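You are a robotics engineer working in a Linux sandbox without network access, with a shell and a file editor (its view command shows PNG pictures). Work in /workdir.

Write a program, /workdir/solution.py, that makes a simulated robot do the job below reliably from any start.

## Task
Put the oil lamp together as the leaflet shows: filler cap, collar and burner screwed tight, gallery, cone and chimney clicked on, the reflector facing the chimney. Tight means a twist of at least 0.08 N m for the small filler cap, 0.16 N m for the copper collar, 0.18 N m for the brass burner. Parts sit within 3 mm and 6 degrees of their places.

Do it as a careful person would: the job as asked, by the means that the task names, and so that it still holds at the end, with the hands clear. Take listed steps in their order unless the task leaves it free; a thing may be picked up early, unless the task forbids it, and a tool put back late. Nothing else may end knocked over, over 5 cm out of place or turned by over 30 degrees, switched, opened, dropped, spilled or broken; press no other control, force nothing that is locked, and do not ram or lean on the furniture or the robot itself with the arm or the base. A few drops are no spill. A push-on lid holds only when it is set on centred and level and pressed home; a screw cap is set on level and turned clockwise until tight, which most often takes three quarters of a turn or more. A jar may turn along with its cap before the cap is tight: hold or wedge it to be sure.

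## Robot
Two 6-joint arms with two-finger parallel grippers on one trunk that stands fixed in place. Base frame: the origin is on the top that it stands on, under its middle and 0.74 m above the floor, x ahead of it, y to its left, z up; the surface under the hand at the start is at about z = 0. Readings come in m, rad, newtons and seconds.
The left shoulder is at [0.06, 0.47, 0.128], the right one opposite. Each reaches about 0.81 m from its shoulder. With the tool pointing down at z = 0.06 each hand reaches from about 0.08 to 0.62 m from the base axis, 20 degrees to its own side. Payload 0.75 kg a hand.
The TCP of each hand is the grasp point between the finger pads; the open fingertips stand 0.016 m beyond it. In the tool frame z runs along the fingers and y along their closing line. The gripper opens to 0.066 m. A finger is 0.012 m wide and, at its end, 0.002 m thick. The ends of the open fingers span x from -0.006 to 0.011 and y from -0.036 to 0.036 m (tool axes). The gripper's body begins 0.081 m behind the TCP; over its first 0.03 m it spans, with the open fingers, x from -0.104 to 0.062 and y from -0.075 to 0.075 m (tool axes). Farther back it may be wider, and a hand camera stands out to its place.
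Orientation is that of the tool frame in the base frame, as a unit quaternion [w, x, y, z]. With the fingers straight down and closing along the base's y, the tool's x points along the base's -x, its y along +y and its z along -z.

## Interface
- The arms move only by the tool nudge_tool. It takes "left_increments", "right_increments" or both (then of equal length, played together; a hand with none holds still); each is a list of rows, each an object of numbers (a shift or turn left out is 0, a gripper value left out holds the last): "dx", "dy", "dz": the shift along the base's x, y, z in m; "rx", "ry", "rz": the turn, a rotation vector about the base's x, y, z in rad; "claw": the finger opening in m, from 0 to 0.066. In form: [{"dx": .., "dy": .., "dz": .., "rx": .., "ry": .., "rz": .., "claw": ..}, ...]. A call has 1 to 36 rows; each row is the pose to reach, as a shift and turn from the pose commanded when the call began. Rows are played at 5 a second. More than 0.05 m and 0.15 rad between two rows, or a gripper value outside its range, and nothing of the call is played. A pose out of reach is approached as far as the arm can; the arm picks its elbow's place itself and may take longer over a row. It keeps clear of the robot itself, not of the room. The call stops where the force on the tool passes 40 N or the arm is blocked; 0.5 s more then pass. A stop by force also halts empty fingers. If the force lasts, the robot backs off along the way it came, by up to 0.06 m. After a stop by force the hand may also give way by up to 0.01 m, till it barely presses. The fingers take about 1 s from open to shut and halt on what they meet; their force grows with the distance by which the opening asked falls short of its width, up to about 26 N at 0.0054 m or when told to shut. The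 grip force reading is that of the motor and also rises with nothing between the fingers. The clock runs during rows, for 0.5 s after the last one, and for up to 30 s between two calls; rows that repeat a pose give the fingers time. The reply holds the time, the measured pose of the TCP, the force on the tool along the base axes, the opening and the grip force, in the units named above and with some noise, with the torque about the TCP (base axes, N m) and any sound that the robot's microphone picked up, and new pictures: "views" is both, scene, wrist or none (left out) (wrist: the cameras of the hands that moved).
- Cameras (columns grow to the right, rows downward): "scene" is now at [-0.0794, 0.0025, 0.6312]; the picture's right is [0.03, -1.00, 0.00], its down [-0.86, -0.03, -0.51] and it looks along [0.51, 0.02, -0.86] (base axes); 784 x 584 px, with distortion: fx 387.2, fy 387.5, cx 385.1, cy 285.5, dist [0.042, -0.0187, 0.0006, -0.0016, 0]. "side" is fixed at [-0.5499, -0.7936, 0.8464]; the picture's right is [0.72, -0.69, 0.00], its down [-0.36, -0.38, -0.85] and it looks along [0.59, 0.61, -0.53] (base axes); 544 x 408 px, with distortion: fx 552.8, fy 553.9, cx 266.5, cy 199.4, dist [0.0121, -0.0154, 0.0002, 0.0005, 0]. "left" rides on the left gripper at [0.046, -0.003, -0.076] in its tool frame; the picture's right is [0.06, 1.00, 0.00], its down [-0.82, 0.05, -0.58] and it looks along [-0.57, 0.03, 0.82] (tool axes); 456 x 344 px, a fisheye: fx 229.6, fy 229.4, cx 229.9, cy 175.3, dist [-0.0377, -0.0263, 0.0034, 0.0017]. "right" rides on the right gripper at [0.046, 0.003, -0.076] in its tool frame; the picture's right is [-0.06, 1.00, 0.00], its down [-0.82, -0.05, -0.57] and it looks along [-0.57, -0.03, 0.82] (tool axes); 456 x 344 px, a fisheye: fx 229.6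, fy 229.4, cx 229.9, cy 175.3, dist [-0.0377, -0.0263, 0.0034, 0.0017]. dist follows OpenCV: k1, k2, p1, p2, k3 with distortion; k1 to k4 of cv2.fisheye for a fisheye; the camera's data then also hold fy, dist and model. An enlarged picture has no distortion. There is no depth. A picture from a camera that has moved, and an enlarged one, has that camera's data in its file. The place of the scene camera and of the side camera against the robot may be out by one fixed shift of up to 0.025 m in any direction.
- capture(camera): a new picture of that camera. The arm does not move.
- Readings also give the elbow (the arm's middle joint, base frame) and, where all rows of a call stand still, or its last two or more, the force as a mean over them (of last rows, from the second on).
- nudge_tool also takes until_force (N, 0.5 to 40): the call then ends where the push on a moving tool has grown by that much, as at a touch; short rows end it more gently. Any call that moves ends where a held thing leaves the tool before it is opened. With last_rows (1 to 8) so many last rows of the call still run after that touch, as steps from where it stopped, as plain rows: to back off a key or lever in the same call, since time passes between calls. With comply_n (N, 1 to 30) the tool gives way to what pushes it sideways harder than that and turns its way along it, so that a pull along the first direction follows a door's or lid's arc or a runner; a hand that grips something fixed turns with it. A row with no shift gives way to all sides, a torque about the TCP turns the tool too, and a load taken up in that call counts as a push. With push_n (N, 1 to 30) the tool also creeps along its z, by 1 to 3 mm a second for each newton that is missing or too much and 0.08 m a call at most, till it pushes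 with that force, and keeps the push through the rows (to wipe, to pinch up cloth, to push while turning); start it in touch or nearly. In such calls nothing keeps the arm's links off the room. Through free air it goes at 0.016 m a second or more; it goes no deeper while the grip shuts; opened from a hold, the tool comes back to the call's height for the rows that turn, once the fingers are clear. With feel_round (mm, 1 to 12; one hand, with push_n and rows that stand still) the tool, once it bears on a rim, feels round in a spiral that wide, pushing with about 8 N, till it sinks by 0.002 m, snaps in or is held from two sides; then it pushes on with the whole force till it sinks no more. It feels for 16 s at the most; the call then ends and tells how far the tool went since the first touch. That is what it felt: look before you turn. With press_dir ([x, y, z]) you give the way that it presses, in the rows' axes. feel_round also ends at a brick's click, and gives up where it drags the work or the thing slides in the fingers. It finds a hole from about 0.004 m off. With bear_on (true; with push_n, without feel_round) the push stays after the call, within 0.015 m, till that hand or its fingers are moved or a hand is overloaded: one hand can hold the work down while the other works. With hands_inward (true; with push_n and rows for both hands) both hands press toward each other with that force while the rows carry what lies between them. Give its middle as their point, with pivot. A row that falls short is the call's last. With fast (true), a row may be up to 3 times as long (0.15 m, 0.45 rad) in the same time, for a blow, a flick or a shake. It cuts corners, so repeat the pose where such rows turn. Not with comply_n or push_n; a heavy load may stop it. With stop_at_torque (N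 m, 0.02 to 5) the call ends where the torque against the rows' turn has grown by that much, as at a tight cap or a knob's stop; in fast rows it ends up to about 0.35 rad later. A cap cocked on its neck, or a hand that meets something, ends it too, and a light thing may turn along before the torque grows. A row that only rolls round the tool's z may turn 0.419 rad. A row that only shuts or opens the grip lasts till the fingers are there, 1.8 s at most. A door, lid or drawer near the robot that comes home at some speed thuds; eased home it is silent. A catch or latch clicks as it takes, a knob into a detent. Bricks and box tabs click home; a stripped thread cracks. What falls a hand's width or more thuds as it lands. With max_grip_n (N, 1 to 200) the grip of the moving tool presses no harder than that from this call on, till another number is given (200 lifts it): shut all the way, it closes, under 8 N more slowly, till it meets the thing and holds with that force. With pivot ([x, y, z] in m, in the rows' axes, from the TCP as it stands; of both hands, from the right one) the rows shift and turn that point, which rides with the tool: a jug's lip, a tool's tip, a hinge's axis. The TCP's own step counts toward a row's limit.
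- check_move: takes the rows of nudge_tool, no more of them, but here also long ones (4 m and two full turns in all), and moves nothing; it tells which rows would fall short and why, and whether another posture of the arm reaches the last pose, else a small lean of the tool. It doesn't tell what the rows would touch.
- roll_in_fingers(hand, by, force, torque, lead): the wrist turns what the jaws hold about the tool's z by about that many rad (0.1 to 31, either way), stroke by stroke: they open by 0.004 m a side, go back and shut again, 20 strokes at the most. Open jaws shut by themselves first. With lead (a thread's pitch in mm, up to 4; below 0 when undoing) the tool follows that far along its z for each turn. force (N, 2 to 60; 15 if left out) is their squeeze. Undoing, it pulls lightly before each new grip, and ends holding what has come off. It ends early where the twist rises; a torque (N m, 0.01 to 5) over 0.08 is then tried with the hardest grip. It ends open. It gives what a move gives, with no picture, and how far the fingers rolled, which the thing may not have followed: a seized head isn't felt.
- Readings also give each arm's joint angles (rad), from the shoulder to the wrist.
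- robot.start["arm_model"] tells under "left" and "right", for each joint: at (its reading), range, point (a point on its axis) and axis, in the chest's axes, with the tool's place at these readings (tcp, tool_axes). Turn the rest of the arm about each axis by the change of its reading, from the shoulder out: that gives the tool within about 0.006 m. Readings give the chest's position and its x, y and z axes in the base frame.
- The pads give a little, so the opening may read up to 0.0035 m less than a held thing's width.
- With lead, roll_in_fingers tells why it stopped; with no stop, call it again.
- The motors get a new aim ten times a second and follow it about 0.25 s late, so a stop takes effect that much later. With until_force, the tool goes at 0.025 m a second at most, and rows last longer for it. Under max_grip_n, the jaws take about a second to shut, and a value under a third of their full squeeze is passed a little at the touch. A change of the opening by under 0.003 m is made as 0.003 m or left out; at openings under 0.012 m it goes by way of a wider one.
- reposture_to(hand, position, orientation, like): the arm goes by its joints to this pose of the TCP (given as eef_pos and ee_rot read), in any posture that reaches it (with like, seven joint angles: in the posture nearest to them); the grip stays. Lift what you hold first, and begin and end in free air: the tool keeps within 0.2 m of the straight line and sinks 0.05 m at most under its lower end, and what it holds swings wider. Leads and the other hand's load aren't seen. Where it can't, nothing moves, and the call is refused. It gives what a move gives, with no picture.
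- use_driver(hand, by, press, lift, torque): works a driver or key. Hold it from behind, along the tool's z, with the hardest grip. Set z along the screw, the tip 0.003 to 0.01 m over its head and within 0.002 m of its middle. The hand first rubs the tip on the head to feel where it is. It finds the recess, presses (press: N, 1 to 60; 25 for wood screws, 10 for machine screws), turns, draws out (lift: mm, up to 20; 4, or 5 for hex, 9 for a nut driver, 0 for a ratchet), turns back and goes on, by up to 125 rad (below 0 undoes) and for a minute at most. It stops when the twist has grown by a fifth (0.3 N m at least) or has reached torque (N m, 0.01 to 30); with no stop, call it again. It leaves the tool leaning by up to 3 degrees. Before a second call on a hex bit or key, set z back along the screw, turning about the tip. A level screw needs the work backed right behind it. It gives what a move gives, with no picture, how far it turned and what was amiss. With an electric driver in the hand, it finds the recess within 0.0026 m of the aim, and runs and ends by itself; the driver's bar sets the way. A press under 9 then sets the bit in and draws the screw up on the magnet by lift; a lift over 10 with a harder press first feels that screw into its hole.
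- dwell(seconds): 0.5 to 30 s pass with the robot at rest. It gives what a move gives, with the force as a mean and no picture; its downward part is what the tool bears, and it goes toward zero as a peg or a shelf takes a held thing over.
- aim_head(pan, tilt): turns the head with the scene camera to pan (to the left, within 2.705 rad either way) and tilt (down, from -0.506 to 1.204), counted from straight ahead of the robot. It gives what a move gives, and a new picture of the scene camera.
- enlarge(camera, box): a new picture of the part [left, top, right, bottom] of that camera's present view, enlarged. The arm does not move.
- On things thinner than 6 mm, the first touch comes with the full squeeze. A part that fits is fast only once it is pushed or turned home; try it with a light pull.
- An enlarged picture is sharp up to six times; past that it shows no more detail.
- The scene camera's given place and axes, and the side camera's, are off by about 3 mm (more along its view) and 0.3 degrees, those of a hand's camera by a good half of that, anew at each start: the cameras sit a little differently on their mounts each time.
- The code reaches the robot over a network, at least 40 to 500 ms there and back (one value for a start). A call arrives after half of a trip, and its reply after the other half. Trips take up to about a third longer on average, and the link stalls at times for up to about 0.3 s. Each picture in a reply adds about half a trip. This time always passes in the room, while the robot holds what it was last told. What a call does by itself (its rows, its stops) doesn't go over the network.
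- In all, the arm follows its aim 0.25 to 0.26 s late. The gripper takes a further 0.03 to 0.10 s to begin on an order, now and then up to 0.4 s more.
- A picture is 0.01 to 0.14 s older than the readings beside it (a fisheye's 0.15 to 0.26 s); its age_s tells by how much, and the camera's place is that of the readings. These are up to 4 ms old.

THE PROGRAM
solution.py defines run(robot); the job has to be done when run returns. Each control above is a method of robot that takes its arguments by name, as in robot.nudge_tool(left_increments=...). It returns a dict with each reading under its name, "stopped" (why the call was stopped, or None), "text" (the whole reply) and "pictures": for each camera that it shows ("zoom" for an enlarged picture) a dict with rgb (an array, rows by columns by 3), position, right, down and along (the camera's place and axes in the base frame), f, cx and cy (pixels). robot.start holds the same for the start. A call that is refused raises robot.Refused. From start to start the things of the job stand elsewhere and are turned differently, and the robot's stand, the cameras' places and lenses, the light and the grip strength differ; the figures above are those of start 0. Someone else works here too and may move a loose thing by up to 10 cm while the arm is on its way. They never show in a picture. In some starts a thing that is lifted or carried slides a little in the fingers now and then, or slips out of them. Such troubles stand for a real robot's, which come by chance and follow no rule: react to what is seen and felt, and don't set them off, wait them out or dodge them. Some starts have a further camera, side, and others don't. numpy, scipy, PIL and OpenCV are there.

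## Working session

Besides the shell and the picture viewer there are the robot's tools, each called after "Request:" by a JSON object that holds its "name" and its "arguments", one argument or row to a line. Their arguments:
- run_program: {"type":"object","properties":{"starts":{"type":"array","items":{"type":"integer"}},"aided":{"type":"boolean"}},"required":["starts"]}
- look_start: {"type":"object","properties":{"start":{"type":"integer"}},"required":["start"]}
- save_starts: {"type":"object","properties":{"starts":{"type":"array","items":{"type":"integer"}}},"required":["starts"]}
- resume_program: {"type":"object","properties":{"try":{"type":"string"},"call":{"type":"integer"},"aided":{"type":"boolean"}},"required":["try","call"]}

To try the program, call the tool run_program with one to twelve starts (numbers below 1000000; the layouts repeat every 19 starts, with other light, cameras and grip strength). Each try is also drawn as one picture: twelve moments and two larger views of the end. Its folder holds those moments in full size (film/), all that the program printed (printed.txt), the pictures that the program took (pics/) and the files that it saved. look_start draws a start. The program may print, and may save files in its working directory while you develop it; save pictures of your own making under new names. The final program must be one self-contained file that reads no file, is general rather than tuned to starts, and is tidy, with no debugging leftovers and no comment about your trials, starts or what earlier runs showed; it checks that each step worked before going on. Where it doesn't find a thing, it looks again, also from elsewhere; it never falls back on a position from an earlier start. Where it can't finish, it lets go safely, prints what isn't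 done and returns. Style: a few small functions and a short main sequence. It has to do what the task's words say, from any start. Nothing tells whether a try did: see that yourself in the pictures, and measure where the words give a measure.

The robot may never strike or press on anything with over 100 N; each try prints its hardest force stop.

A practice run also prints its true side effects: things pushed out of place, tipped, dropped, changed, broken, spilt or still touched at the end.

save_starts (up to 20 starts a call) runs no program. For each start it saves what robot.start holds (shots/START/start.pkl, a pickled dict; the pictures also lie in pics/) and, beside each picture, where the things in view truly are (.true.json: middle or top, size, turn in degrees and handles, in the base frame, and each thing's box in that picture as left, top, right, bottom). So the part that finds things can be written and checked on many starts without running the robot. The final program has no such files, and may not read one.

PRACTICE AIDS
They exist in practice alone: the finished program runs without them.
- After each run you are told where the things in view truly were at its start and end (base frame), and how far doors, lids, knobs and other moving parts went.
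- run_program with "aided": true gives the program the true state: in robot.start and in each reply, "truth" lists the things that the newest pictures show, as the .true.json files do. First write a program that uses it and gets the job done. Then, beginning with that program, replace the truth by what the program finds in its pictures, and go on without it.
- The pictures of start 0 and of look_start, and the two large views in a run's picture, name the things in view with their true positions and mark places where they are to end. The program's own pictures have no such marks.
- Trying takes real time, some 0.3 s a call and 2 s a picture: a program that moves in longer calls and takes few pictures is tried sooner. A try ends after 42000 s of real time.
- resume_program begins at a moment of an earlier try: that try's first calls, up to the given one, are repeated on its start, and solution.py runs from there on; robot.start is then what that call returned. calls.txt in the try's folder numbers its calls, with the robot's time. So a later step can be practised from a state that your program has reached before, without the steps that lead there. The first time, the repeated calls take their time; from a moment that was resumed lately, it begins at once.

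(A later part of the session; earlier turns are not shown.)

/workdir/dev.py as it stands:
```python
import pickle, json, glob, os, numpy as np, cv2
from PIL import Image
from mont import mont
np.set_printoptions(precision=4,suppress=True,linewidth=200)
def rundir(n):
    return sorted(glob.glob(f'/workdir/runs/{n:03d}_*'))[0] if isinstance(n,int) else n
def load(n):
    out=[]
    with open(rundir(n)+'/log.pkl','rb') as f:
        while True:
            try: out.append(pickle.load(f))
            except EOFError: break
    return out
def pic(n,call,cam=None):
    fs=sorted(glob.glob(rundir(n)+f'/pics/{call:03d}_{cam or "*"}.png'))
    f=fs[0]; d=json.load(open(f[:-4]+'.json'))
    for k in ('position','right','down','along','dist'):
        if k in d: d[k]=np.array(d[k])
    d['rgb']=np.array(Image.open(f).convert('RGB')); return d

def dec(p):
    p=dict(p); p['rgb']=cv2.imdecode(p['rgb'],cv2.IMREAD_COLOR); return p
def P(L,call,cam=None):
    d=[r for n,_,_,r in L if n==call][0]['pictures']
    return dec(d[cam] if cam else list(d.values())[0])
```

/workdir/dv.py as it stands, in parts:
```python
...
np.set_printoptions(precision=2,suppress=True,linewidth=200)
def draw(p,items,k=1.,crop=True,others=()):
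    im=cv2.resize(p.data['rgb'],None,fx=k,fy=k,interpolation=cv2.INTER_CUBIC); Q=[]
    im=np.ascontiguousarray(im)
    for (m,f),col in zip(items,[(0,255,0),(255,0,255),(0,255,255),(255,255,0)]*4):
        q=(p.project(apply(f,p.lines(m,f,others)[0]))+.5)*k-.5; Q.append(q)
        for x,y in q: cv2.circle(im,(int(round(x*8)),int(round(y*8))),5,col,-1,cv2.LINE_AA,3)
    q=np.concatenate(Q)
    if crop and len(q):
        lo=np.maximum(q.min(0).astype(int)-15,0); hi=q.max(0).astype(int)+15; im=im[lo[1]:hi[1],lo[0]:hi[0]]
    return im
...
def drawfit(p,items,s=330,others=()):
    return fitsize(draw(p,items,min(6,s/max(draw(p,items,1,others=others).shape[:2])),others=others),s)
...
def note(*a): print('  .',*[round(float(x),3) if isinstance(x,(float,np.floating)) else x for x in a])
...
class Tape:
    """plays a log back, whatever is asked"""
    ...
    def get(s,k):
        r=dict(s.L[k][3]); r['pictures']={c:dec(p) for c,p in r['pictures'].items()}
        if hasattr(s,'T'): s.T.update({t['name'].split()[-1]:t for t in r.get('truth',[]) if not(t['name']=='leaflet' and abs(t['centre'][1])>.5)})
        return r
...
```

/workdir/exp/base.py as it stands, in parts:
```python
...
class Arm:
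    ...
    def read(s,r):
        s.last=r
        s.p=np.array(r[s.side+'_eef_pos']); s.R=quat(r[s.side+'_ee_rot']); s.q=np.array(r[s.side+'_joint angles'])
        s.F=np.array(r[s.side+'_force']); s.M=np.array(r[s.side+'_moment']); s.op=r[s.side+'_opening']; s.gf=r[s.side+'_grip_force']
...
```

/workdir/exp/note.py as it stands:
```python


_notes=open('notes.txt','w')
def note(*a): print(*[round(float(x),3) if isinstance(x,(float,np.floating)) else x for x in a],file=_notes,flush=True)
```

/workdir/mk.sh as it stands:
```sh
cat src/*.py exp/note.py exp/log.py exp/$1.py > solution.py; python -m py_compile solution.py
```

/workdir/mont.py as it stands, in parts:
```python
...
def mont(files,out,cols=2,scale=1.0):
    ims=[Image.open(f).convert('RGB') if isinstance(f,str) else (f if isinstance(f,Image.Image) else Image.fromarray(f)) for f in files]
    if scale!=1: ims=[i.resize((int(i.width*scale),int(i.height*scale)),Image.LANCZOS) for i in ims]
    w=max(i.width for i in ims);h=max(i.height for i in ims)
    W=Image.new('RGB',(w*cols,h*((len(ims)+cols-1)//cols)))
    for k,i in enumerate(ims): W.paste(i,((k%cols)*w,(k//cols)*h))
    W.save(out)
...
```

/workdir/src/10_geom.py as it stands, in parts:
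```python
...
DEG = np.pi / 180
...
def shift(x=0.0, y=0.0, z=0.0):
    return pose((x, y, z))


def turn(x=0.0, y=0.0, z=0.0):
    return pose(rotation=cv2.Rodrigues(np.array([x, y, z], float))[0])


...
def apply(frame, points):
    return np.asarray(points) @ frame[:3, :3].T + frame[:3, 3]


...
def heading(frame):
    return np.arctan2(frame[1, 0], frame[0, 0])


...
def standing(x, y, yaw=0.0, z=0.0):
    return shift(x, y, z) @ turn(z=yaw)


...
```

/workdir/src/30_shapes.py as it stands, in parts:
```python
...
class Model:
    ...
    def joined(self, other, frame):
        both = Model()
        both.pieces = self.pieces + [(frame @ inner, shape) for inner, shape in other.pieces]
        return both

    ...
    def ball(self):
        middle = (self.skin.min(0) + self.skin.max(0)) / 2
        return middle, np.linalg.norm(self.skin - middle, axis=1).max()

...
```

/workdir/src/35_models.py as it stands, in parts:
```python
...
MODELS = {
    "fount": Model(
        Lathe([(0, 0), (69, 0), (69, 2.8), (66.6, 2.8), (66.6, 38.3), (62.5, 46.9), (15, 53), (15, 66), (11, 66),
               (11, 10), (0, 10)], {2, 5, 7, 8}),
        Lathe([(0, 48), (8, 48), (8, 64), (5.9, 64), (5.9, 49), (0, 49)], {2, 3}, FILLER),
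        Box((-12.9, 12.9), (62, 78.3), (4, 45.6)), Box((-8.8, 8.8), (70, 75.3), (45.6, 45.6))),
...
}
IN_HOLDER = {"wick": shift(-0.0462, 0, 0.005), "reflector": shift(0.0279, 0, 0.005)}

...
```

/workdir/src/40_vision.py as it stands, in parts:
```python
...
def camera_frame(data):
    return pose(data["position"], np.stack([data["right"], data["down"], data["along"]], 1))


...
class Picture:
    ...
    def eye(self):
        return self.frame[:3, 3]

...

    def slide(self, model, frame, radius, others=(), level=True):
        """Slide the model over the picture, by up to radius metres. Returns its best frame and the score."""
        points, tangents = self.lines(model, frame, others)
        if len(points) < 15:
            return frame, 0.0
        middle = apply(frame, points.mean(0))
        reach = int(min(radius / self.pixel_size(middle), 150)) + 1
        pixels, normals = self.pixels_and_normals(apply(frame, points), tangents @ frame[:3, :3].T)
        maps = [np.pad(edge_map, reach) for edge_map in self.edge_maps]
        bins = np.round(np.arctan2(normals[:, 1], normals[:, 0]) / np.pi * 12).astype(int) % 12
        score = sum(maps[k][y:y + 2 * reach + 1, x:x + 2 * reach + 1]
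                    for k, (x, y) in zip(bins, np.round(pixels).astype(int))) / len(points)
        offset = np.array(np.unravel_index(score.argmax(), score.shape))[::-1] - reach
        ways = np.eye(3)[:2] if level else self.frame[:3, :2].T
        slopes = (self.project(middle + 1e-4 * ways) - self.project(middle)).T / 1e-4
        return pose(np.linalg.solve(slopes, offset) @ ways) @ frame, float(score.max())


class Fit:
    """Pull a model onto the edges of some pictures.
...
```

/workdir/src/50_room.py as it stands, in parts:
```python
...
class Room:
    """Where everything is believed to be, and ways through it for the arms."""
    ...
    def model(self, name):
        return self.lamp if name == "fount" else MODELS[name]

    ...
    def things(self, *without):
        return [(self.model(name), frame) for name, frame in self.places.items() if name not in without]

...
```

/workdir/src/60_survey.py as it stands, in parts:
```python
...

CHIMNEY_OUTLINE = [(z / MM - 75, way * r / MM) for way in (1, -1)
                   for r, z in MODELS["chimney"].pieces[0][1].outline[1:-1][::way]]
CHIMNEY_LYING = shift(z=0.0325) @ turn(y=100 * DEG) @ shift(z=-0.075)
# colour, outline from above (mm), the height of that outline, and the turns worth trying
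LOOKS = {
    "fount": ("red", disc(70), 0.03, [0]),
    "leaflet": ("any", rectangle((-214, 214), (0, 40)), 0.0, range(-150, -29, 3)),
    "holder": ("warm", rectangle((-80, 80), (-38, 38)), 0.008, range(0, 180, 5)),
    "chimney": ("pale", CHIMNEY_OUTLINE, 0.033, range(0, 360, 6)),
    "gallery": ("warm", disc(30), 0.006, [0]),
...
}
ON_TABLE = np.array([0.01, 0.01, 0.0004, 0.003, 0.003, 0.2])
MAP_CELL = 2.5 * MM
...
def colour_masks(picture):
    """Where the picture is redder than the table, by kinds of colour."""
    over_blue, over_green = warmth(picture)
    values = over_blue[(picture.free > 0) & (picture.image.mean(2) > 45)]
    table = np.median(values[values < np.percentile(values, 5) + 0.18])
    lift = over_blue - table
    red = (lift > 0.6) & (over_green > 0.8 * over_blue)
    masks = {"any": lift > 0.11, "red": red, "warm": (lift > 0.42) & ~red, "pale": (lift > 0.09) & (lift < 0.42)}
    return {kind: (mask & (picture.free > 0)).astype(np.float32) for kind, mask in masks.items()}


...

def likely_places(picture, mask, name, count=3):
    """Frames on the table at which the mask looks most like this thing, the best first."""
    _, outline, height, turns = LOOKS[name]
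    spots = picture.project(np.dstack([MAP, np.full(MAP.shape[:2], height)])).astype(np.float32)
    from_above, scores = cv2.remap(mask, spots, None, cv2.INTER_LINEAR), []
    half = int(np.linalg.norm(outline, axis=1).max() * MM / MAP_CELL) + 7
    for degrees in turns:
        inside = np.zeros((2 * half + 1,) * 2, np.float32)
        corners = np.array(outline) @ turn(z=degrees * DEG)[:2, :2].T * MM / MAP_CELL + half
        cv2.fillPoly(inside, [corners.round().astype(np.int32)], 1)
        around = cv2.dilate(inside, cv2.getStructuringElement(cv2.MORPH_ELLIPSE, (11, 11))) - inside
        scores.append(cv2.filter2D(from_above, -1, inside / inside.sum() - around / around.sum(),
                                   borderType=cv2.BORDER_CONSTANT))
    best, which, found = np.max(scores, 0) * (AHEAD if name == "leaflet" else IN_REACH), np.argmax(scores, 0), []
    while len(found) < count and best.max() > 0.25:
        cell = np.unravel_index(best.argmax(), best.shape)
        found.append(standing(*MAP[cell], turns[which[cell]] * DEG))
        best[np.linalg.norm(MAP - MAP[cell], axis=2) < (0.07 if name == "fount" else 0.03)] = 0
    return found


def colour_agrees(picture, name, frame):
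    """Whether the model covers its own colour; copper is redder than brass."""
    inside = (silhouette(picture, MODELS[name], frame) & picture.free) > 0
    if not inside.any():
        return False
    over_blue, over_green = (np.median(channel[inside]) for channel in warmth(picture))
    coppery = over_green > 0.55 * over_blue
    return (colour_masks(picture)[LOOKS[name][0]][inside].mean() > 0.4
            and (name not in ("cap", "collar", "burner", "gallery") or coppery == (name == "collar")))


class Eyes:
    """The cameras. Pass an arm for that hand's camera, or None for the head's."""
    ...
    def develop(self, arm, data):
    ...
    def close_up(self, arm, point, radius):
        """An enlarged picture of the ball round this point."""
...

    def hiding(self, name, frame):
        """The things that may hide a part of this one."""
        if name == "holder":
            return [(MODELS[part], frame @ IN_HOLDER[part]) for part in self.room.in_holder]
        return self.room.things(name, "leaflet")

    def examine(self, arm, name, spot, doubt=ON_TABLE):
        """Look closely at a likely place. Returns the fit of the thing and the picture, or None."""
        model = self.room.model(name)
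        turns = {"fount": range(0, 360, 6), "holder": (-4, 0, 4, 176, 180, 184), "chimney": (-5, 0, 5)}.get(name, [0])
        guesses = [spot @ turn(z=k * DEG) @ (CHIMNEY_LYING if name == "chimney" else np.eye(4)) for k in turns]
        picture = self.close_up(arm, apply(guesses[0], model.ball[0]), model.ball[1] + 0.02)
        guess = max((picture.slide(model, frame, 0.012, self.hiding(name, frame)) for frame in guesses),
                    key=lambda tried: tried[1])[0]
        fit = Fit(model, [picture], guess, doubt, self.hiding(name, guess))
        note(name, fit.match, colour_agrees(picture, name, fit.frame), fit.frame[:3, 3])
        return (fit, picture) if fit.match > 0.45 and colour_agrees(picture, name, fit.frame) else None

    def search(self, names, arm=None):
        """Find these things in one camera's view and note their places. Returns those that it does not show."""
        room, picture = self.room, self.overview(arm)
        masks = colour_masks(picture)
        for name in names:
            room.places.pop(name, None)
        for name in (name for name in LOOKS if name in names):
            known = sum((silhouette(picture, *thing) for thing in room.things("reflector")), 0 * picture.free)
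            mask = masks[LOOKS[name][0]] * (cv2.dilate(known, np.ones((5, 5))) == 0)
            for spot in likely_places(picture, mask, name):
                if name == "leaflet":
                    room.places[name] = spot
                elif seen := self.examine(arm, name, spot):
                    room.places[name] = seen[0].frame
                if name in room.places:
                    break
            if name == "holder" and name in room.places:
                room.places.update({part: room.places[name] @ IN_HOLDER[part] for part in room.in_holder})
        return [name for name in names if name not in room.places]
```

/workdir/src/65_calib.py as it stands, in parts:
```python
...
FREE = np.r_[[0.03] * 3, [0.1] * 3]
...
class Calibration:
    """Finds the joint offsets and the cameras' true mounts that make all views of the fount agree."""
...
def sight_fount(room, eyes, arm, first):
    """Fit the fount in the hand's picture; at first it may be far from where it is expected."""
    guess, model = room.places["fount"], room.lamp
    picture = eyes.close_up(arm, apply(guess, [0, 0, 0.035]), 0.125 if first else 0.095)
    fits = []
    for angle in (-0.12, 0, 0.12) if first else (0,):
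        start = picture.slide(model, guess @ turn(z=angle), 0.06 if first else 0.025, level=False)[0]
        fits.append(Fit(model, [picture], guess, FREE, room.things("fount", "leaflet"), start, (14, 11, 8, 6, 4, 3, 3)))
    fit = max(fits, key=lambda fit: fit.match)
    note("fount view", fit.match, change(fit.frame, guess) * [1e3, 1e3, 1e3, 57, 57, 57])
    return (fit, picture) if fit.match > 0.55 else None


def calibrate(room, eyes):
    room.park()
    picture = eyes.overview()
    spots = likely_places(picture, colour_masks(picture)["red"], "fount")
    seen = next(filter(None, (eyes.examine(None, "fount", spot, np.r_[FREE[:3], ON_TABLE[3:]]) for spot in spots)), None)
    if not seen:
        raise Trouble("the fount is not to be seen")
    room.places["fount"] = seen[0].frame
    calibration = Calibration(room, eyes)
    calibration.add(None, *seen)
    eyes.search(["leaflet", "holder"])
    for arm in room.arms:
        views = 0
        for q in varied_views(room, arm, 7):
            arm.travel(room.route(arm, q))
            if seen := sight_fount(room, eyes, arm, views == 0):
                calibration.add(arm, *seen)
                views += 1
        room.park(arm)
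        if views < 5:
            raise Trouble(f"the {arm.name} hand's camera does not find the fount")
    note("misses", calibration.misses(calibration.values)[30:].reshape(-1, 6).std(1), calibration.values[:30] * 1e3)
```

View /workdir/v/a.png

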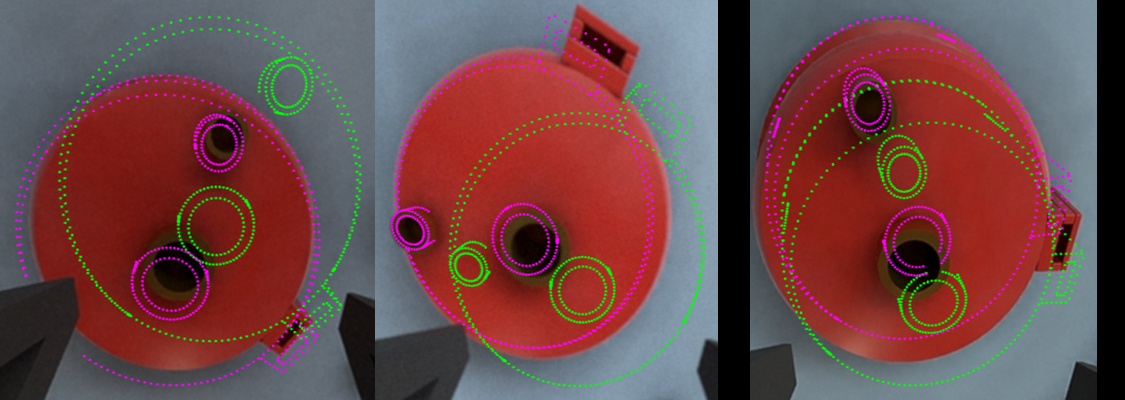

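```bash
cd /workdir && python - <<'E'
import re
s=open('src/65_calib.py').read()
a=s.index('    fits = []\n    for angle in (-0.12'); b=s.index('    note("fount view"')
s=s[:a]+'''    start = picture.slide(model, guess, 0.06 if first else 0.025)[0]
    fit = Fit(model, [picture], guess, FREE, room.things("fount", "leaflet"), picture.slide(model, start, 0.01)[0])
    for angle in (0, 0.1, -0.1, 0.2, -0.2):
        if fit.match < 0.85:
            other = Fit(model, [picture], guess, FREE, room.things("fount", "leaflet"),
                        standing(*fit.frame[:2, 3], heading(guess) + angle, fit.frame[2, 3]))
            fit = max(fit, other, key=lambda each: each.match)
'''+s[b:]
s=s.replace("fit.match > 0.55","fit.match > 0.75")
open('src/65_calib.py','w').write(s)
s=open('src/40_vision.py').read()
s=s.replace("others=(), level=True):","others=()):").replace('''        ways = np.eye(3)[:2] if level else self.frame[:3, :2].T
''','''        ways = np.eye(3)[:2]
''')
open('src/40_vision.py','w').write(s)
s=open('src/60_survey.py').read()
a=s.index('CHIMNEY_OUTLINE = '); b=s.index('CHIMNEY_LYING =')
s=s[:a]+s[b:]
s=s.replace('("pale", CHIMNEY_OUTLINE, 0.033, range(0, 360, 6))','("pale", [(-86, -24), (0, -39), (86, -24), (86, 24), (0, 39), (-86, 24)], 0.033, range(0, 180, 6))')
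s=s.replace("over_green > 0.8 * over_blue","over_green > 0.75 * over_blue").replace("over_green > 0.55 * over_blue","over_green > 0.45 * over_blue")
s=s.replace('''def likely_places(picture, mask, name, count=3):
    """Frames on the table at which the mask looks most like this thing, the best first."""
    _, outline, height, turns = LOOKS[name]
''','''def likely_places(picture, name, unknown=1, count=3):
    """Frames on the table at which the picture looks most like this thing, the best first."""
    colour, outline, height, turns = LOOKS[name]
    masks = colour_masks(picture)
''')
s=s.replace('''    from_above, scores = cv2.remap(mask, spots, None, cv2.INTER_LINEAR), []
''','''    own, clutter = (cv2.remap(masks[kind] * unknown, spots, None, cv2.INTER_LINEAR) for kind in (colour, "any"))
    scores = []
''')
s=s.replace('''        scores.append(cv2.filter2D(from_above, -1, inside / inside.sum() - around / around.sum(),
                                   borderType=cv2.BORDER_CONSTANT))
''','''        scores.append(cv2.filter2D(own, -1, inside / inside.sum()) - cv2.filter2D(clutter, -1, around / around.sum()))
''')
s=s.replace('''        masks = colour_masks(picture)
        for name in names:''','''        for name in names:''')
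s=s.replace('''            mask = masks[LOOKS[name][0]] * (cv2.dilate(known, np.ones((5, 5))) == 0)
            for spot in likely_places(picture, mask, name):''','''            for spot in likely_places(picture, name, cv2.dilate(known, np.ones((5, 5))) == 0):''')
a=s.index('        turns = {"fount"'); b=s.index('        note(name, fit.match')
s=s[:a]+'''        rest = CHIMNEY_LYING if name == "chimney" else np.eye(4)
        picture = self.close_up(arm, apply(spot @ rest, model.ball[0]), model.ball[1] + 0.02)
        fits = []
        for turns in {"fount": [range(0, 360, 6)], "holder": BOTH_WAYS, "chimney": BOTH_WAYS}.get(name, [[0]]):
            guesses = [spot @ turn(z=degrees * DEG) @ rest for degrees in turns]
            guess = max((picture.slide(model, frame, 0.018, self.hiding(name, frame)) for frame in guesses),
                        key=lambda tried: tried[1])[0]
            fits.append(Fit(model, [picture], guess, doubt, self.hiding(name, guess)))
        fit = max(fits, key=lambda each: each.match)
'''+s[b:]
s=s.replace('ON_TABLE = ','BOTH_WAYS = [range(-8, 9, 4), range(172, 189, 4)]\nON_TABLE = ')
s=s.replace("note(name, fit.match,","note(name, fit.match, fits[0].match, fits[-1].match,")
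s=s.replace("fit.match > 0.45 and","fit.match > 0.4 and")
open('src/60_survey.py','w').write(s)
s=open('src/65_calib.py').read()
s=s.replace('likely_places(picture, colour_masks(picture)["red"], "fount")','likely_places(picture, "fount")')
open('src/65_calib.py','w').write(s)
E
cat > t4.py <<'E'
from dv import *
import dv
ims=[]
for s in (1,2,8,9):
    r=Tape(f'runs/022_start{s}'); room=Room(r); eyes=Eyes(room)
    o=dv.Calibration.add
    def add(self,arm,*a):
        o(self,arm,*a)
        if arm: raise EOFError
    dv.Calibration.add=add
    try: calibrate(room,eyes)
    except EOFError as e: print(e)
    dv.Calibration.add=o
    if s in (2,8): 
        z=eyes.develop(None,P(r.L,6)); f=room.places['holder']; z.frame=camera_frame(z.data); ims.append(drawfit(z,[(MODELS['holder'],f)],600,eyes.hiding('holder',f)))
mont(ims,'v/a.png',2)
E
python t4.py
```

```text
  . fount 0.905 0.905 0.905 True [0.16 0.1  0.  ]
  . holder 0.595 0.428 0.595 True [ 0.31  0.3  -0.  ]
  . fount view 0.872 [-15.52 -21.69  -2.09  -1.88   3.     6.03]

  . fount 0.871 0.871 0.871 True [ 0.24  0.08 -0.01]
  . holder 0.52 0.52 0.431 True [0.33 0.32 0.  ]
  . fount view 0.82 [-26.95  11.53   0.2    1.9    1.4    3.55]

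  . fount 0.902 0.902 0.902 True [ 0.31 -0.08 -0.01]
  . holder 0.686 0.542 0.686 True [0.31 0.14 0.  ]
  . fount view 0.938 [-12.25  15.13   0.88   1.16  -1.65   1.08]

  . fount 0.901 0.901 0.901 True [ 0.34  0.08 -0.01]
  . holder 0.613 0.554 0.613 True [0.41 0.31 0.  ]
  . fount view 0.898 [ 6.9  27.04 -4.07  3.33 -1.56 -3.75]
```

View /workdir/v/a.png

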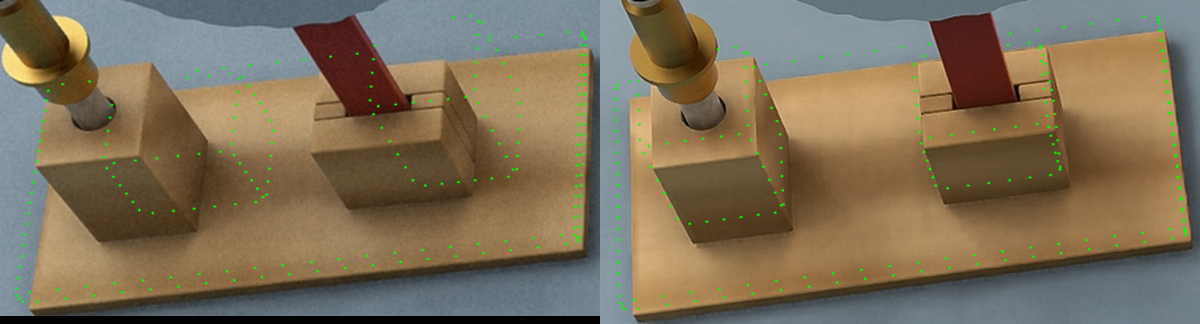

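```bash
cd /workdir && python - <<'E'
s=open('src/60_survey.py').read()
a=s.index('    def hiding('); b=s.index('    def examine(')
s=s[:a]+s[b:]
s=s.replace('''        model = self.room.model(name)
        rest =''','''        model, carried = self.room.model(name), self.room.in_holder if name == "holder" else ()
        for part in carried:
            model = model.joined(MODELS[part], IN_HOLDER[part])
        others = self.room.things(name, "leaflet", *carried)
        rest =''')
s=s.replace('''            guess = max((picture.slide(model, frame, 0.018, self.hiding(name, frame)) for frame in guesses),
                        key=lambda tried: tried[1])[0]
            fits.append(Fit(model, [picture], guess, doubt, self.hiding(name, guess)))
''','''            guess = max((picture.slide(model, frame, 0.018, others) for frame in guesses), key=lambda tried: tried[1])[0]
            fits.append(Fit(model, [picture], guess, doubt, others))
''')
open('src/60_survey.py','w').write(s)
s=open('src/35_models.py').read()
s=s.replace('"reflector": shift(0.0279, 0, 0.005)}','"reflector": shift(0.0279, 0, 0.005) @ turn(x=1.7 * DEG)}')
open('src/35_models.py','w').write(s)
E
sh mk.sh e10
```

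```text
(no output)
```

Request:
{"name": "run_program", "arguments": {
  "starts": [10,12,13,14,15,16,17,18],
  "aided": true
}}

```text
start 10: the program ran to its end; ended at 105 s after 48 calls; force stops 0; side effects: none; picture: runs/023_start10/film.png
truly, at the start (base frame, m): lamp fount middle [0.247, 0.004, 0.033], turned -60.0 degrees; lamp wick middle [0.298, 0.302, 0.056], turned -100.0 degrees; tin reflector middle [0.278, 0.23, 0.097], turned -100.0 degrees; small filler cap middle [0.054, 0.309, 0.01], turned 0.0 degrees; copper collar middle [0.111, 0.171, 0.013], turned 125.0 degrees; brass burner middle [0.079, -0.182, 0.017], turned -37.0 degrees; pronged gallery middle [0.181, -0.176, 0.007], turned 125.0 degrees; flame cone middle [0.151, -0.294, 0.016], turned 128.0 degrees; glass chimney middle [0.354, -0.219, 0.031], turned -108.0 degrees; leaflet middle [0.497, 0.129, 0.133], turned -101.0 degrees; wick holder middle [0.29, 0.256, 0.023], turned -100.0 degrees
truly, at the end (base frame, m): lamp fount middle [0.247, 0.004, 0.033], turned -60.0 degrees; lamp wick middle [0.298, 0.302, 0.056], turned -100.0 degrees; tin reflector middle [0.278, 0.23, 0.097], turned -100.0 degrees; small filler cap middle [0.054, 0.309, 0.01], turned 0.0 degrees; copper collar middle [0.111, 0.171, 0.013], turned 125.0 degrees; brass burner middle [0.079, -0.182, 0.017], turned -37.0 degrees; pronged gallery middle [0.181, -0.176, 0.007], turned 125.0 degrees; flame cone middle [0.151, -0.294, 0.016], turned 128.0 degrees; glass chimney middle [0.354, -0.219, 0.031], turned -108.0 degrees; wick holder middle [0.29, 0.256, 0.023], turned -100.0 degrees; leaflet middle [0.48, -0.781, 0.133], turned 0.0 degrees

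start 12: the program ran to its end; ended at 97 s after 47 calls; force stops 0; side effects: none; picture: runs/023_start12/film.png
truly, at the start (base frame, m): lamp fount middle [0.376, 0.021, 0.033], turned -15.0 degrees; lamp wick middle [0.301, 0.31, 0.056], turned -106.0 degrees; tin reflector middle [0.274, 0.241, 0.097], turned -106.0 degrees; small filler cap middle [0.076, 0.019, 0.01], turned 25.0 degrees; copper collar middle [0.214, 0.048, 0.013], turned 63.0 degrees; brass burner middle [0.415, -0.297, 0.017], turned -86.0 degrees; pronged gallery middle [0.237, -0.217, 0.007], turned -64.0 degrees; flame cone middle [0.149, -0.163, 0.016], turned -12.0 degrees; glass chimney middle [0.418, -0.138, 0.034], turned 166.0 degrees; wick holder middle [0.288, 0.265, 0.023], turned -106.0 degrees; leaflet middle [0.639, -0.024, 0.133], turned -93.0 degrees
truly, at the end (base frame, m): lamp fount middle [0.376, 0.021, 0.033], turned -15.0 degrees; lamp wick middle [0.301, 0.31, 0.056], turned -106.0 degrees; tin reflector middle [0.274, 0.241, 0.097], turned -106.0 degrees; small filler cap middle [0.076, 0.019, 0.01], turned 25.0 degrees; copper collar middle [0.214, 0.048, 0.013], turned 63.0 degrees; brass burner middle [0.415, -0.297, 0.017], turned -86.0 degrees; pronged gallery middle [0.237, -0.217, 0.007], turned -64.0 degrees; flame cone middle [0.149, -0.163, 0.016], turned -12.0 degrees; glass chimney middle [0.418, -0.138, 0.034], turned 166.0 degrees; wick holder middle [0.288, 0.265, 0.023], turned -106.0 degrees

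start 13: the program ran to its end; ended at 106 s after 47 calls; force stops 0; side effects: none; picture: runs/023_start13/film.png
truly, at the start (base frame, m): lamp fount middle [0.147, -0.036, 0.033], turned -83.0 degrees; lamp wick middle [0.224, 0.311, 0.056], turned -91.0 degrees; tin reflector middle [0.216, 0.237, 0.097], turned -91.0 degrees; small filler cap middle [0.17, 0.147, 0.01], turned 13.0 degrees; copper collar middle [0.345, 0.082, 0.013], turned 59.0 degrees; brass burner middle [0.294, -0.029, 0.017], turned -127.0 degrees; pronged gallery middle [0.302, -0.113, 0.007], turned 0.0 degrees; flame cone middle [0.072, -0.179, 0.016], turned 106.0 degrees; glass chimney middle [0.166, -0.271, 0.034], turned 179.0 degrees; leaflet middle [0.51, -0.072, 0.133], turned -95.0 degrees; wick holder middle [0.223, 0.265, 0.023], turned -91.0 degrees
truly, at the end (base frame, m): lamp fount middle [0.147, -0.036, 0.033], turned -83.0 degrees; lamp wick middle [0.224, 0.311, 0.056], turned -91.0 degrees; tin reflector middle [0.216, 0.237, 0.097], turned -91.0 degrees; small filler cap middle [0.17, 0.147, 0.01], turned 13.0 degrees; copper collar middle [0.345, 0.082, 0.013], turned 59.0 degrees; brass burner middle [0.294, -0.029, 0.017], turned -127.0 degrees; pronged gallery middle [0.302, -0.113, 0.007], turned 0.0 degrees; flame cone middle [0.072, -0.179, 0.016], turned 106.0 degrees; glass chimney middle [0.166, -0.271, 0.034], turned 179.0 degrees; wick holder middle [0.223, 0.265, 0.023], turned -91.0 degrees; leaflet middle [0.43, -0.831, 0.133], turned 0.0 degrees

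start 14: the program ran to its end; ended at 101 s after 47 calls; force stops 0; side effects: none; picture: runs/023_start14/film.png
truly, at the start (base frame, m): lamp fount middle [0.341, 0.011, 0.033], turned 149.0 degrees; lamp wick middle [0.4, 0.285, 0.056], turned -85.0 degrees; tin reflector middle [0.399, 0.211, 0.097], turned -85.0 degrees; small filler cap middle [0.193, 0.297, 0.01], turned -101.0 degrees; copper collar middle [0.284, 0.232, 0.013], turned -150.0 degrees; brass burner middle [0.404, -0.286, 0.017], turned 169.0 degrees; pronged gallery middle [0.189, -0.065, 0.007], turned -76.0 degrees; flame cone middle [0.439, -0.21, 0.016], turned -143.0 degrees; glass chimney middle [0.254, -0.311, 0.034], turned 92.0 degrees; wick holder middle [0.404, 0.239, 0.023], turned -85.0 degrees; leaflet middle [0.617, -0.012, 0.133], turned -90.0 degrees
truly, at the end (base frame, m): lamp fount middle [0.341, 0.011, 0.033], turned 149.0 degrees; lamp wick middle [0.4, 0.285, 0.056], turned -85.0 degrees; tin reflector middle [0.399, 0.211, 0.097], turned -85.0 degrees; small filler cap middle [0.193, 0.297, 0.01], turned -101.0 degrees; copper collar middle [0.284, 0.232, 0.013], turned -150.0 degrees; brass burner middle [0.404, -0.286, 0.017], turned 169.0 degrees; pronged gallery middle [0.189, -0.065, 0.007], turned -76.0 degrees; flame cone middle [0.439, -0.21, 0.016], turned -143.0 degrees; glass chimney middle [0.254, -0.311, 0.034], turned 92.0 degrees; wick holder middle [0.404, 0.239, 0.023], turned -85.0 degrees

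start 15: the program ran to its end; ended at 108 s after 46 calls; force stops 0; side effects: none; picture: runs/023_start15/film.png
truly, at the start (base frame, m): lamp fount middle [0.326, 0.13, 0.033], turned 69.0 degrees; lamp wick middle [0.291, 0.367, 0.056], turned -65.0 degrees; tin reflector middle [0.316, 0.297, 0.097], turned -65.0 degrees; small filler cap middle [0.367, -0.023, 0.01], turned -141.0 degrees; copper collar middle [0.006, 0.235, 0.013], turned 110.0 degrees; brass burner middle [0.28, -0.042, 0.017], turned 76.0 degrees; pronged gallery middle [0.143, -0.205, 0.007], turned -143.0 degrees; flame cone middle [0.293, -0.218, 0.016], turned -70.0 degrees; glass chimney middle [0.394, -0.181, 0.031], turned 35.0 degrees; wick holder middle [0.31, 0.325, 0.023], turned -65.0 degrees; leaflet middle [0.573, 0.029, 0.133], turned -98.0 degrees
truly, at the end (base frame, m): lamp fount middle [0.326, 0.13, 0.033], turned 69.0 degrees; lamp wick middle [0.291, 0.367, 0.056], turned -65.0 degrees; tin reflector middle [0.316, 0.297, 0.097], turned -65.0 degrees; small filler cap middle [0.367, -0.023, 0.01], turned -141.0 degrees; copper collar middle [0.006, 0.235, 0.013], turned 110.0 degrees; brass burner middle [0.28, -0.042, 0.017], turned 76.0 degrees; pronged gallery middle [0.143, -0.205, 0.007], turned -143.0 degrees; flame cone middle [0.293, -0.218, 0.016], turned -70.0 degrees; glass chimney middle [0.394, -0.181, 0.031], turned 35.0 degrees; wick holder middle [0.31, 0.325, 0.023], turned -65.0 degrees; leaflet middle [0.48, -0.731, 0.133], turned 0.0 degrees

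start 16: the program ran to its end; ended at 104 s after 49 calls; force stops 0; side effects: none; picture: runs/023_start16/film.png
truly, at the start (base frame, m): lamp fount middle [0.195, -0.048, 0.033], turned -44.0 degrees; lamp wick middle [0.292, 0.394, 0.056], turned -123.0 degrees; tin reflector middle [0.246, 0.335, 0.097], turned -123.0 degrees; small filler cap middle [0.005, 0.293, 0.01], turned -122.0 degrees; copper collar middle [0.242, 0.198, 0.013], turned 140.0 degrees; brass burner middle [0.366, 0.067, 0.017], turned 141.0 degrees; pronged gallery middle [0.385, -0.219, 0.007], turned 115.0 degrees; flame cone middle [0.05, 0.168, 0.016], turned 131.0 degrees; glass chimney middle [0.132, -0.272, 0.034], turned -157.0 degrees; leaflet middle [0.537, 0.055, 0.133], turned -88.0 degrees; wick holder middle [0.267, 0.355, 0.023], turned -123.0 degrees
truly, at the end (base frame, m): lamp fount middle [0.195, -0.048, 0.033], turned -44.0 degrees; lamp wick middle [0.292, 0.394, 0.056], turned -123.0 degrees; tin reflector middle [0.246, 0.335, 0.097], turned -123.0 degrees; small filler cap middle [0.005, 0.293, 0.01], turned -122.0 degrees; copper collar middle [0.242, 0.198, 0.013], turned 140.0 degrees; brass burner middle [0.366, 0.067, 0.017], turned 141.0 degrees; pronged gallery middle [0.385, -0.219, 0.007], turned 115.0 degrees; flame cone middle [0.05, 0.168, 0.016], turned 131.0 degrees; glass chimney middle [0.132, -0.272, 0.034], turned -157.0 degrees; wick holder middle [0.267, 0.355, 0.023], turned -123.0 degrees; leaflet middle [0.43, -0.731, 0.133], turned 0.0 degrees

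start 17: the program ran to its end; ended at 98 s after 47 calls; force stops 0; side effects: none; picture: runs/023_start17/film.png
truly, at the start (base frame, m): lamp fount middle [0.28, 0.024, 0.033], turned -75.0 degrees; lamp wick middle [0.307, 0.312, 0.056], turned -77.0 degrees; tin reflector middle [0.317, 0.238, 0.097], turned -77.0 degrees; small filler cap middle [0.515, 0.232, 0.01], turned 41.0 degrees; copper collar middle [0.172, 0.224, 0.013], turned 97.0 degrees; brass burner middle [0.344, -0.126, 0.017], turned 121.0 degrees; pronged gallery middle [0.103, -0.145, 0.007], turned 96.0 degrees; flame cone middle [0.42, -0.084, 0.016], turned 36.0 degrees; glass chimney middle [0.33, -0.263, 0.031], turned -142.0 degrees; wick holder middle [0.318, 0.266, 0.023], turned -77.0 degrees; leaflet middle [0.585, -0.051, 0.133], turned -97.0 degrees
truly, at the end (base frame, m): lamp fount middle [0.28, 0.024, 0.033], turned -75.0 degrees; lamp wick middle [0.307, 0.312, 0.056], turned -77.0 degrees; tin reflector middle [0.317, 0.238, 0.097], turned -77.0 degrees; small filler cap middle [0.515, 0.232, 0.01], turned 41.0 degrees; copper collar middle [0.172, 0.224, 0.013], turned 97.0 degrees; brass burner middle [0.344, -0.126, 0.017], turned 121.0 degrees; pronged gallery middle [0.103, -0.145, 0.007], turned 96.0 degrees; flame cone middle [0.42, -0.084, 0.016], turned 36.0 degrees; glass chimney middle [0.33, -0.263, 0.031], turned -142.0 degrees; wick holder middle [0.318, 0.266, 0.023], turned -77.0 degrees

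start 18: the program ran to its end; ended at 109 s after 47 calls; force stops 0; side effects: none; picture: runs/023_start18/film.png
truly, at the start (base frame, m): lamp fount middle [0.339, -0.063, 0.033], turned 90.0 degrees; lamp wick middle [0.361, 0.167, 0.056], turned -97.0 degrees; tin reflector middle [0.344, 0.094, 0.097], turned -97.0 degrees; small filler cap middle [0.219, -0.069, 0.01], turned 153.0 degrees; copper collar middle [0.113, 0.034, 0.013], turned -30.0 degrees; brass burner middle [0.257, -0.331, 0.017], turned -85.0 degrees; pronged gallery middle [0.246, -0.212, 0.007], turned 113.0 degrees; flame cone middle [0.39, -0.341, 0.016], turned 91.0 degrees; glass chimney middle [0.056, -0.249, 0.034], turned -159.0 degrees; wick holder middle [0.355, 0.121, 0.023], turned -97.0 degrees; leaflet middle [0.586, -0.046, 0.133], turned -93.0 degrees
truly, at the end (base frame, m): lamp fount middle [0.339, -0.063, 0.033], turned 90.0 degrees; lamp wick middle [0.361, 0.167, 0.056], turned -97.0 degrees; tin reflector middle [0.344, 0.094, 0.097], turned -97.0 degrees; small filler cap middle [0.219, -0.069, 0.01], turned 153.0 degrees; copper collar middle [0.113, 0.034, 0.013], turned -30.0 degrees; brass burner middle [0.257, -0.331, 0.017], turned -85.0 degrees; pronged gallery middle [0.246, -0.212, 0.007], turned 113.0 degrees; flame cone middle [0.39, -0.341, 0.016], turned 91.0 degrees; glass chimney middle [0.056, -0.249, 0.034], turned -159.0 degrees
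```

```bash
cd /workdir; for s in 10 12 13 14 15 16 17 18; do f=runs/023_start$s/notes.txt; echo "== $s"; grep -E "^(CMP|MISS)" $f;  grep -vE "^(CMP|MISS|misses|fount view| )" $f | awk '{printf "%s %.2f", substr($1,1,4),$2; if($3!=$4) printf "(%.2f)",($3<$4?$3:$4); printf " %s, ",substr($5,1,1)}'; echo; grep "fount view" $f | awk '{printf "%.2f ",$3}'; echo; done
```

```text
== 10
MISSING []
CMP refl[11  2] foun[11  0]0 leaf[11  4]-1 hold[10  2]0 chim[11 -1] gall[11 -3] burn[5 1] coll[9 0] cone[10 -3] cap[8 1] 
foun 0.87 T, hold 0.65(0.26) T, foun 0.88 T, hold 0.65(0.26) T, chim 0.67(0.27) T, gall 0.83 T, burn 0.95 T, coll 0.79 T, cone 0.79 T, cap 0.40 F, cap 0.87 T, 
0.88 0.84 0.86 0.93 0.89 0.93 0.90 0.91 0.94 0.85 0.88 0.95 0.92 0.92 
== 12
MISSING []
CMP refl[ 5 -2] foun[ 2 -5]0 leaf[  1 -11]0 hold[5 0]0 chim[ 1 -7] gall[-2 -5] burn[-3 -1] coll[ 1 -3] cone[-2 -3] cap[ 0 -1] 
foun 0.93 T, hold 0.62(0.24) T, foun 0.94 T, hold 0.61(0.24) T, chim 0.75(0.20) T, gall 0.81 T, burn 0.41 F, burn 0.85 T, coll 0.83 T, cone 0.86 T, cap 0.66 T, 
0.92 0.88 0.94 0.87 0.90 0.89 0.88 0.93 0.85 0.89 0.92 0.90 0.85 0.91 
== 13
MISSING []
CMP refl[1 2] foun[2 0]0 leaf[2 5]-1 hold[1 2]0 chim[ 2 -2] gall[ 3 -1] burn[6 5] coll[2 2] cone[ 2 -1] cap[0 0] 
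foun 0.89 T, hold 0.74(0.26) T, foun 0.90 T, hold 0.72(0.25) T, chim 0.63(0.16) T, gall 0.35 T, gall 0.82 T, burn 0.93 T, coll 0.88 T, cone 0.93 T, cap 0.88 T, 
0.89 0.85 0.91 0.89 0.91 0.88 0.86 0.94 0.91 0.89 0.93 0.97 0.94 0.92 
== 14
MISSING []
CMP refl[5 2] foun[4 0]0 leaf[ 4 -3]0 hold[4 2]0 chim[ 3 -6] gall[ 2 -1] burn[10 -4] coll[3 1] cone[ 4 -2] cap[1 2] 
foun 0.89 T, hold 0.68(0.25) T, foun 0.89 T, hold 0.66(0.24) T, chim 0.54(0.30) T, gall 0.76 T, burn 0.42 F, burn 0.86 T, coll 0.87 T, cone 0.93 T, cap 0.92 T, 
0.83 0.87 0.91 0.83 0.87 0.90 0.91 0.86 0.90 0.92 0.88 0.88 0.94 0.92 
== 15
MISSING []
CMP refl[-3  0] foun[-2 -1]0 leaf[-1 11]-1 hold[-3 -1]0 chim[-4 -3] gall[-4 -4] burn[-4 -8] coll[-5  0] cone[-3 -4] cap[-2 -3] 
foun 0.91 T, hold 0.75(0.19) T, foun 0.91 T, hold 0.75(0.17) T, chim 0.72(0.23) T, gall 0.85 T, burn 0.92 T, coll 0.85 T, cone 0.85 T, cap 0.88 T, 
0.89 0.93 0.89 0.86 0.88 0.93 0.92 0.94 0.94 0.86 0.93 0.89 0.91 0.93 
== 16
MISSING []
CMP refl[3 1] foun[ 3 -2]0 leaf[ 3 -3]1 hold[3 1]1 chim[ 2 -3] gall[ 5 -3] burn[ 9 -5] coll[ 3 -1] cone[2 0] cap[ 1 -1] 
foun 0.89 T, hold 0.53(0.28) T, foun 0.88 T, hold 0.51(0.33) T, chim 0.61(0.15) T, gall 0.26 T, gall 0.81 T, burn 0.92 T, coll 0.85 T, cone 0.06 T, cone 0.87 T, cap 0.83 T, 
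0.87 0.86 0.90 0.88 0.91 0.93 0.86 0.93 0.93 0.87 0.89 0.95 0.90 0.90 
== 17
MISSING []
CMP refl[0 2] foun[0 1]0 leaf[ 0 -1]1 hold[-1  3]0 chim[ 0 -2] gall[-1 -2] burn[ 3 -6] coll[-2  1] cone[1 0] cap[0 2] 
foun 0.87 T, hold 0.70(0.14) T, foun 0.86 T, hold 0.69(0.13) T, chim 0.74(0.30) T, gall 0.79 T, burn 0.27 F, burn 0.92 T, coll 0.86 T, cone 0.87 T, cap 0.96 T, 
0.91 0.85 0.92 0.91 0.89 0.87 0.90 0.92 0.91 0.90 0.84 0.89 0.93 0.92 
== 18
MISSING []
CMP refl[-4  0] foun[-5 -2]0 leaf[ -6 -11]0 hold[-5  0]0 chim[-8 -2] gall[-6 -3] burn[-7  3] coll[-7 -1] cone[-6 -4] cap[-6 -1] 
foun 0.86 T, hold 0.70(0.17) T, foun 0.87 T, hold 0.73(0.20) T, chim 0.69(0.23) T, gall 0.83 T, burn 0.92 T, coll 0.80 T, cone 0.97 T, cap 0.79 T, 
0.87 0.91 0.88 0.92 0.84 0.88 0.94 0.95 0.92 0.93 0.91 0.92 0.88 0.94 
```

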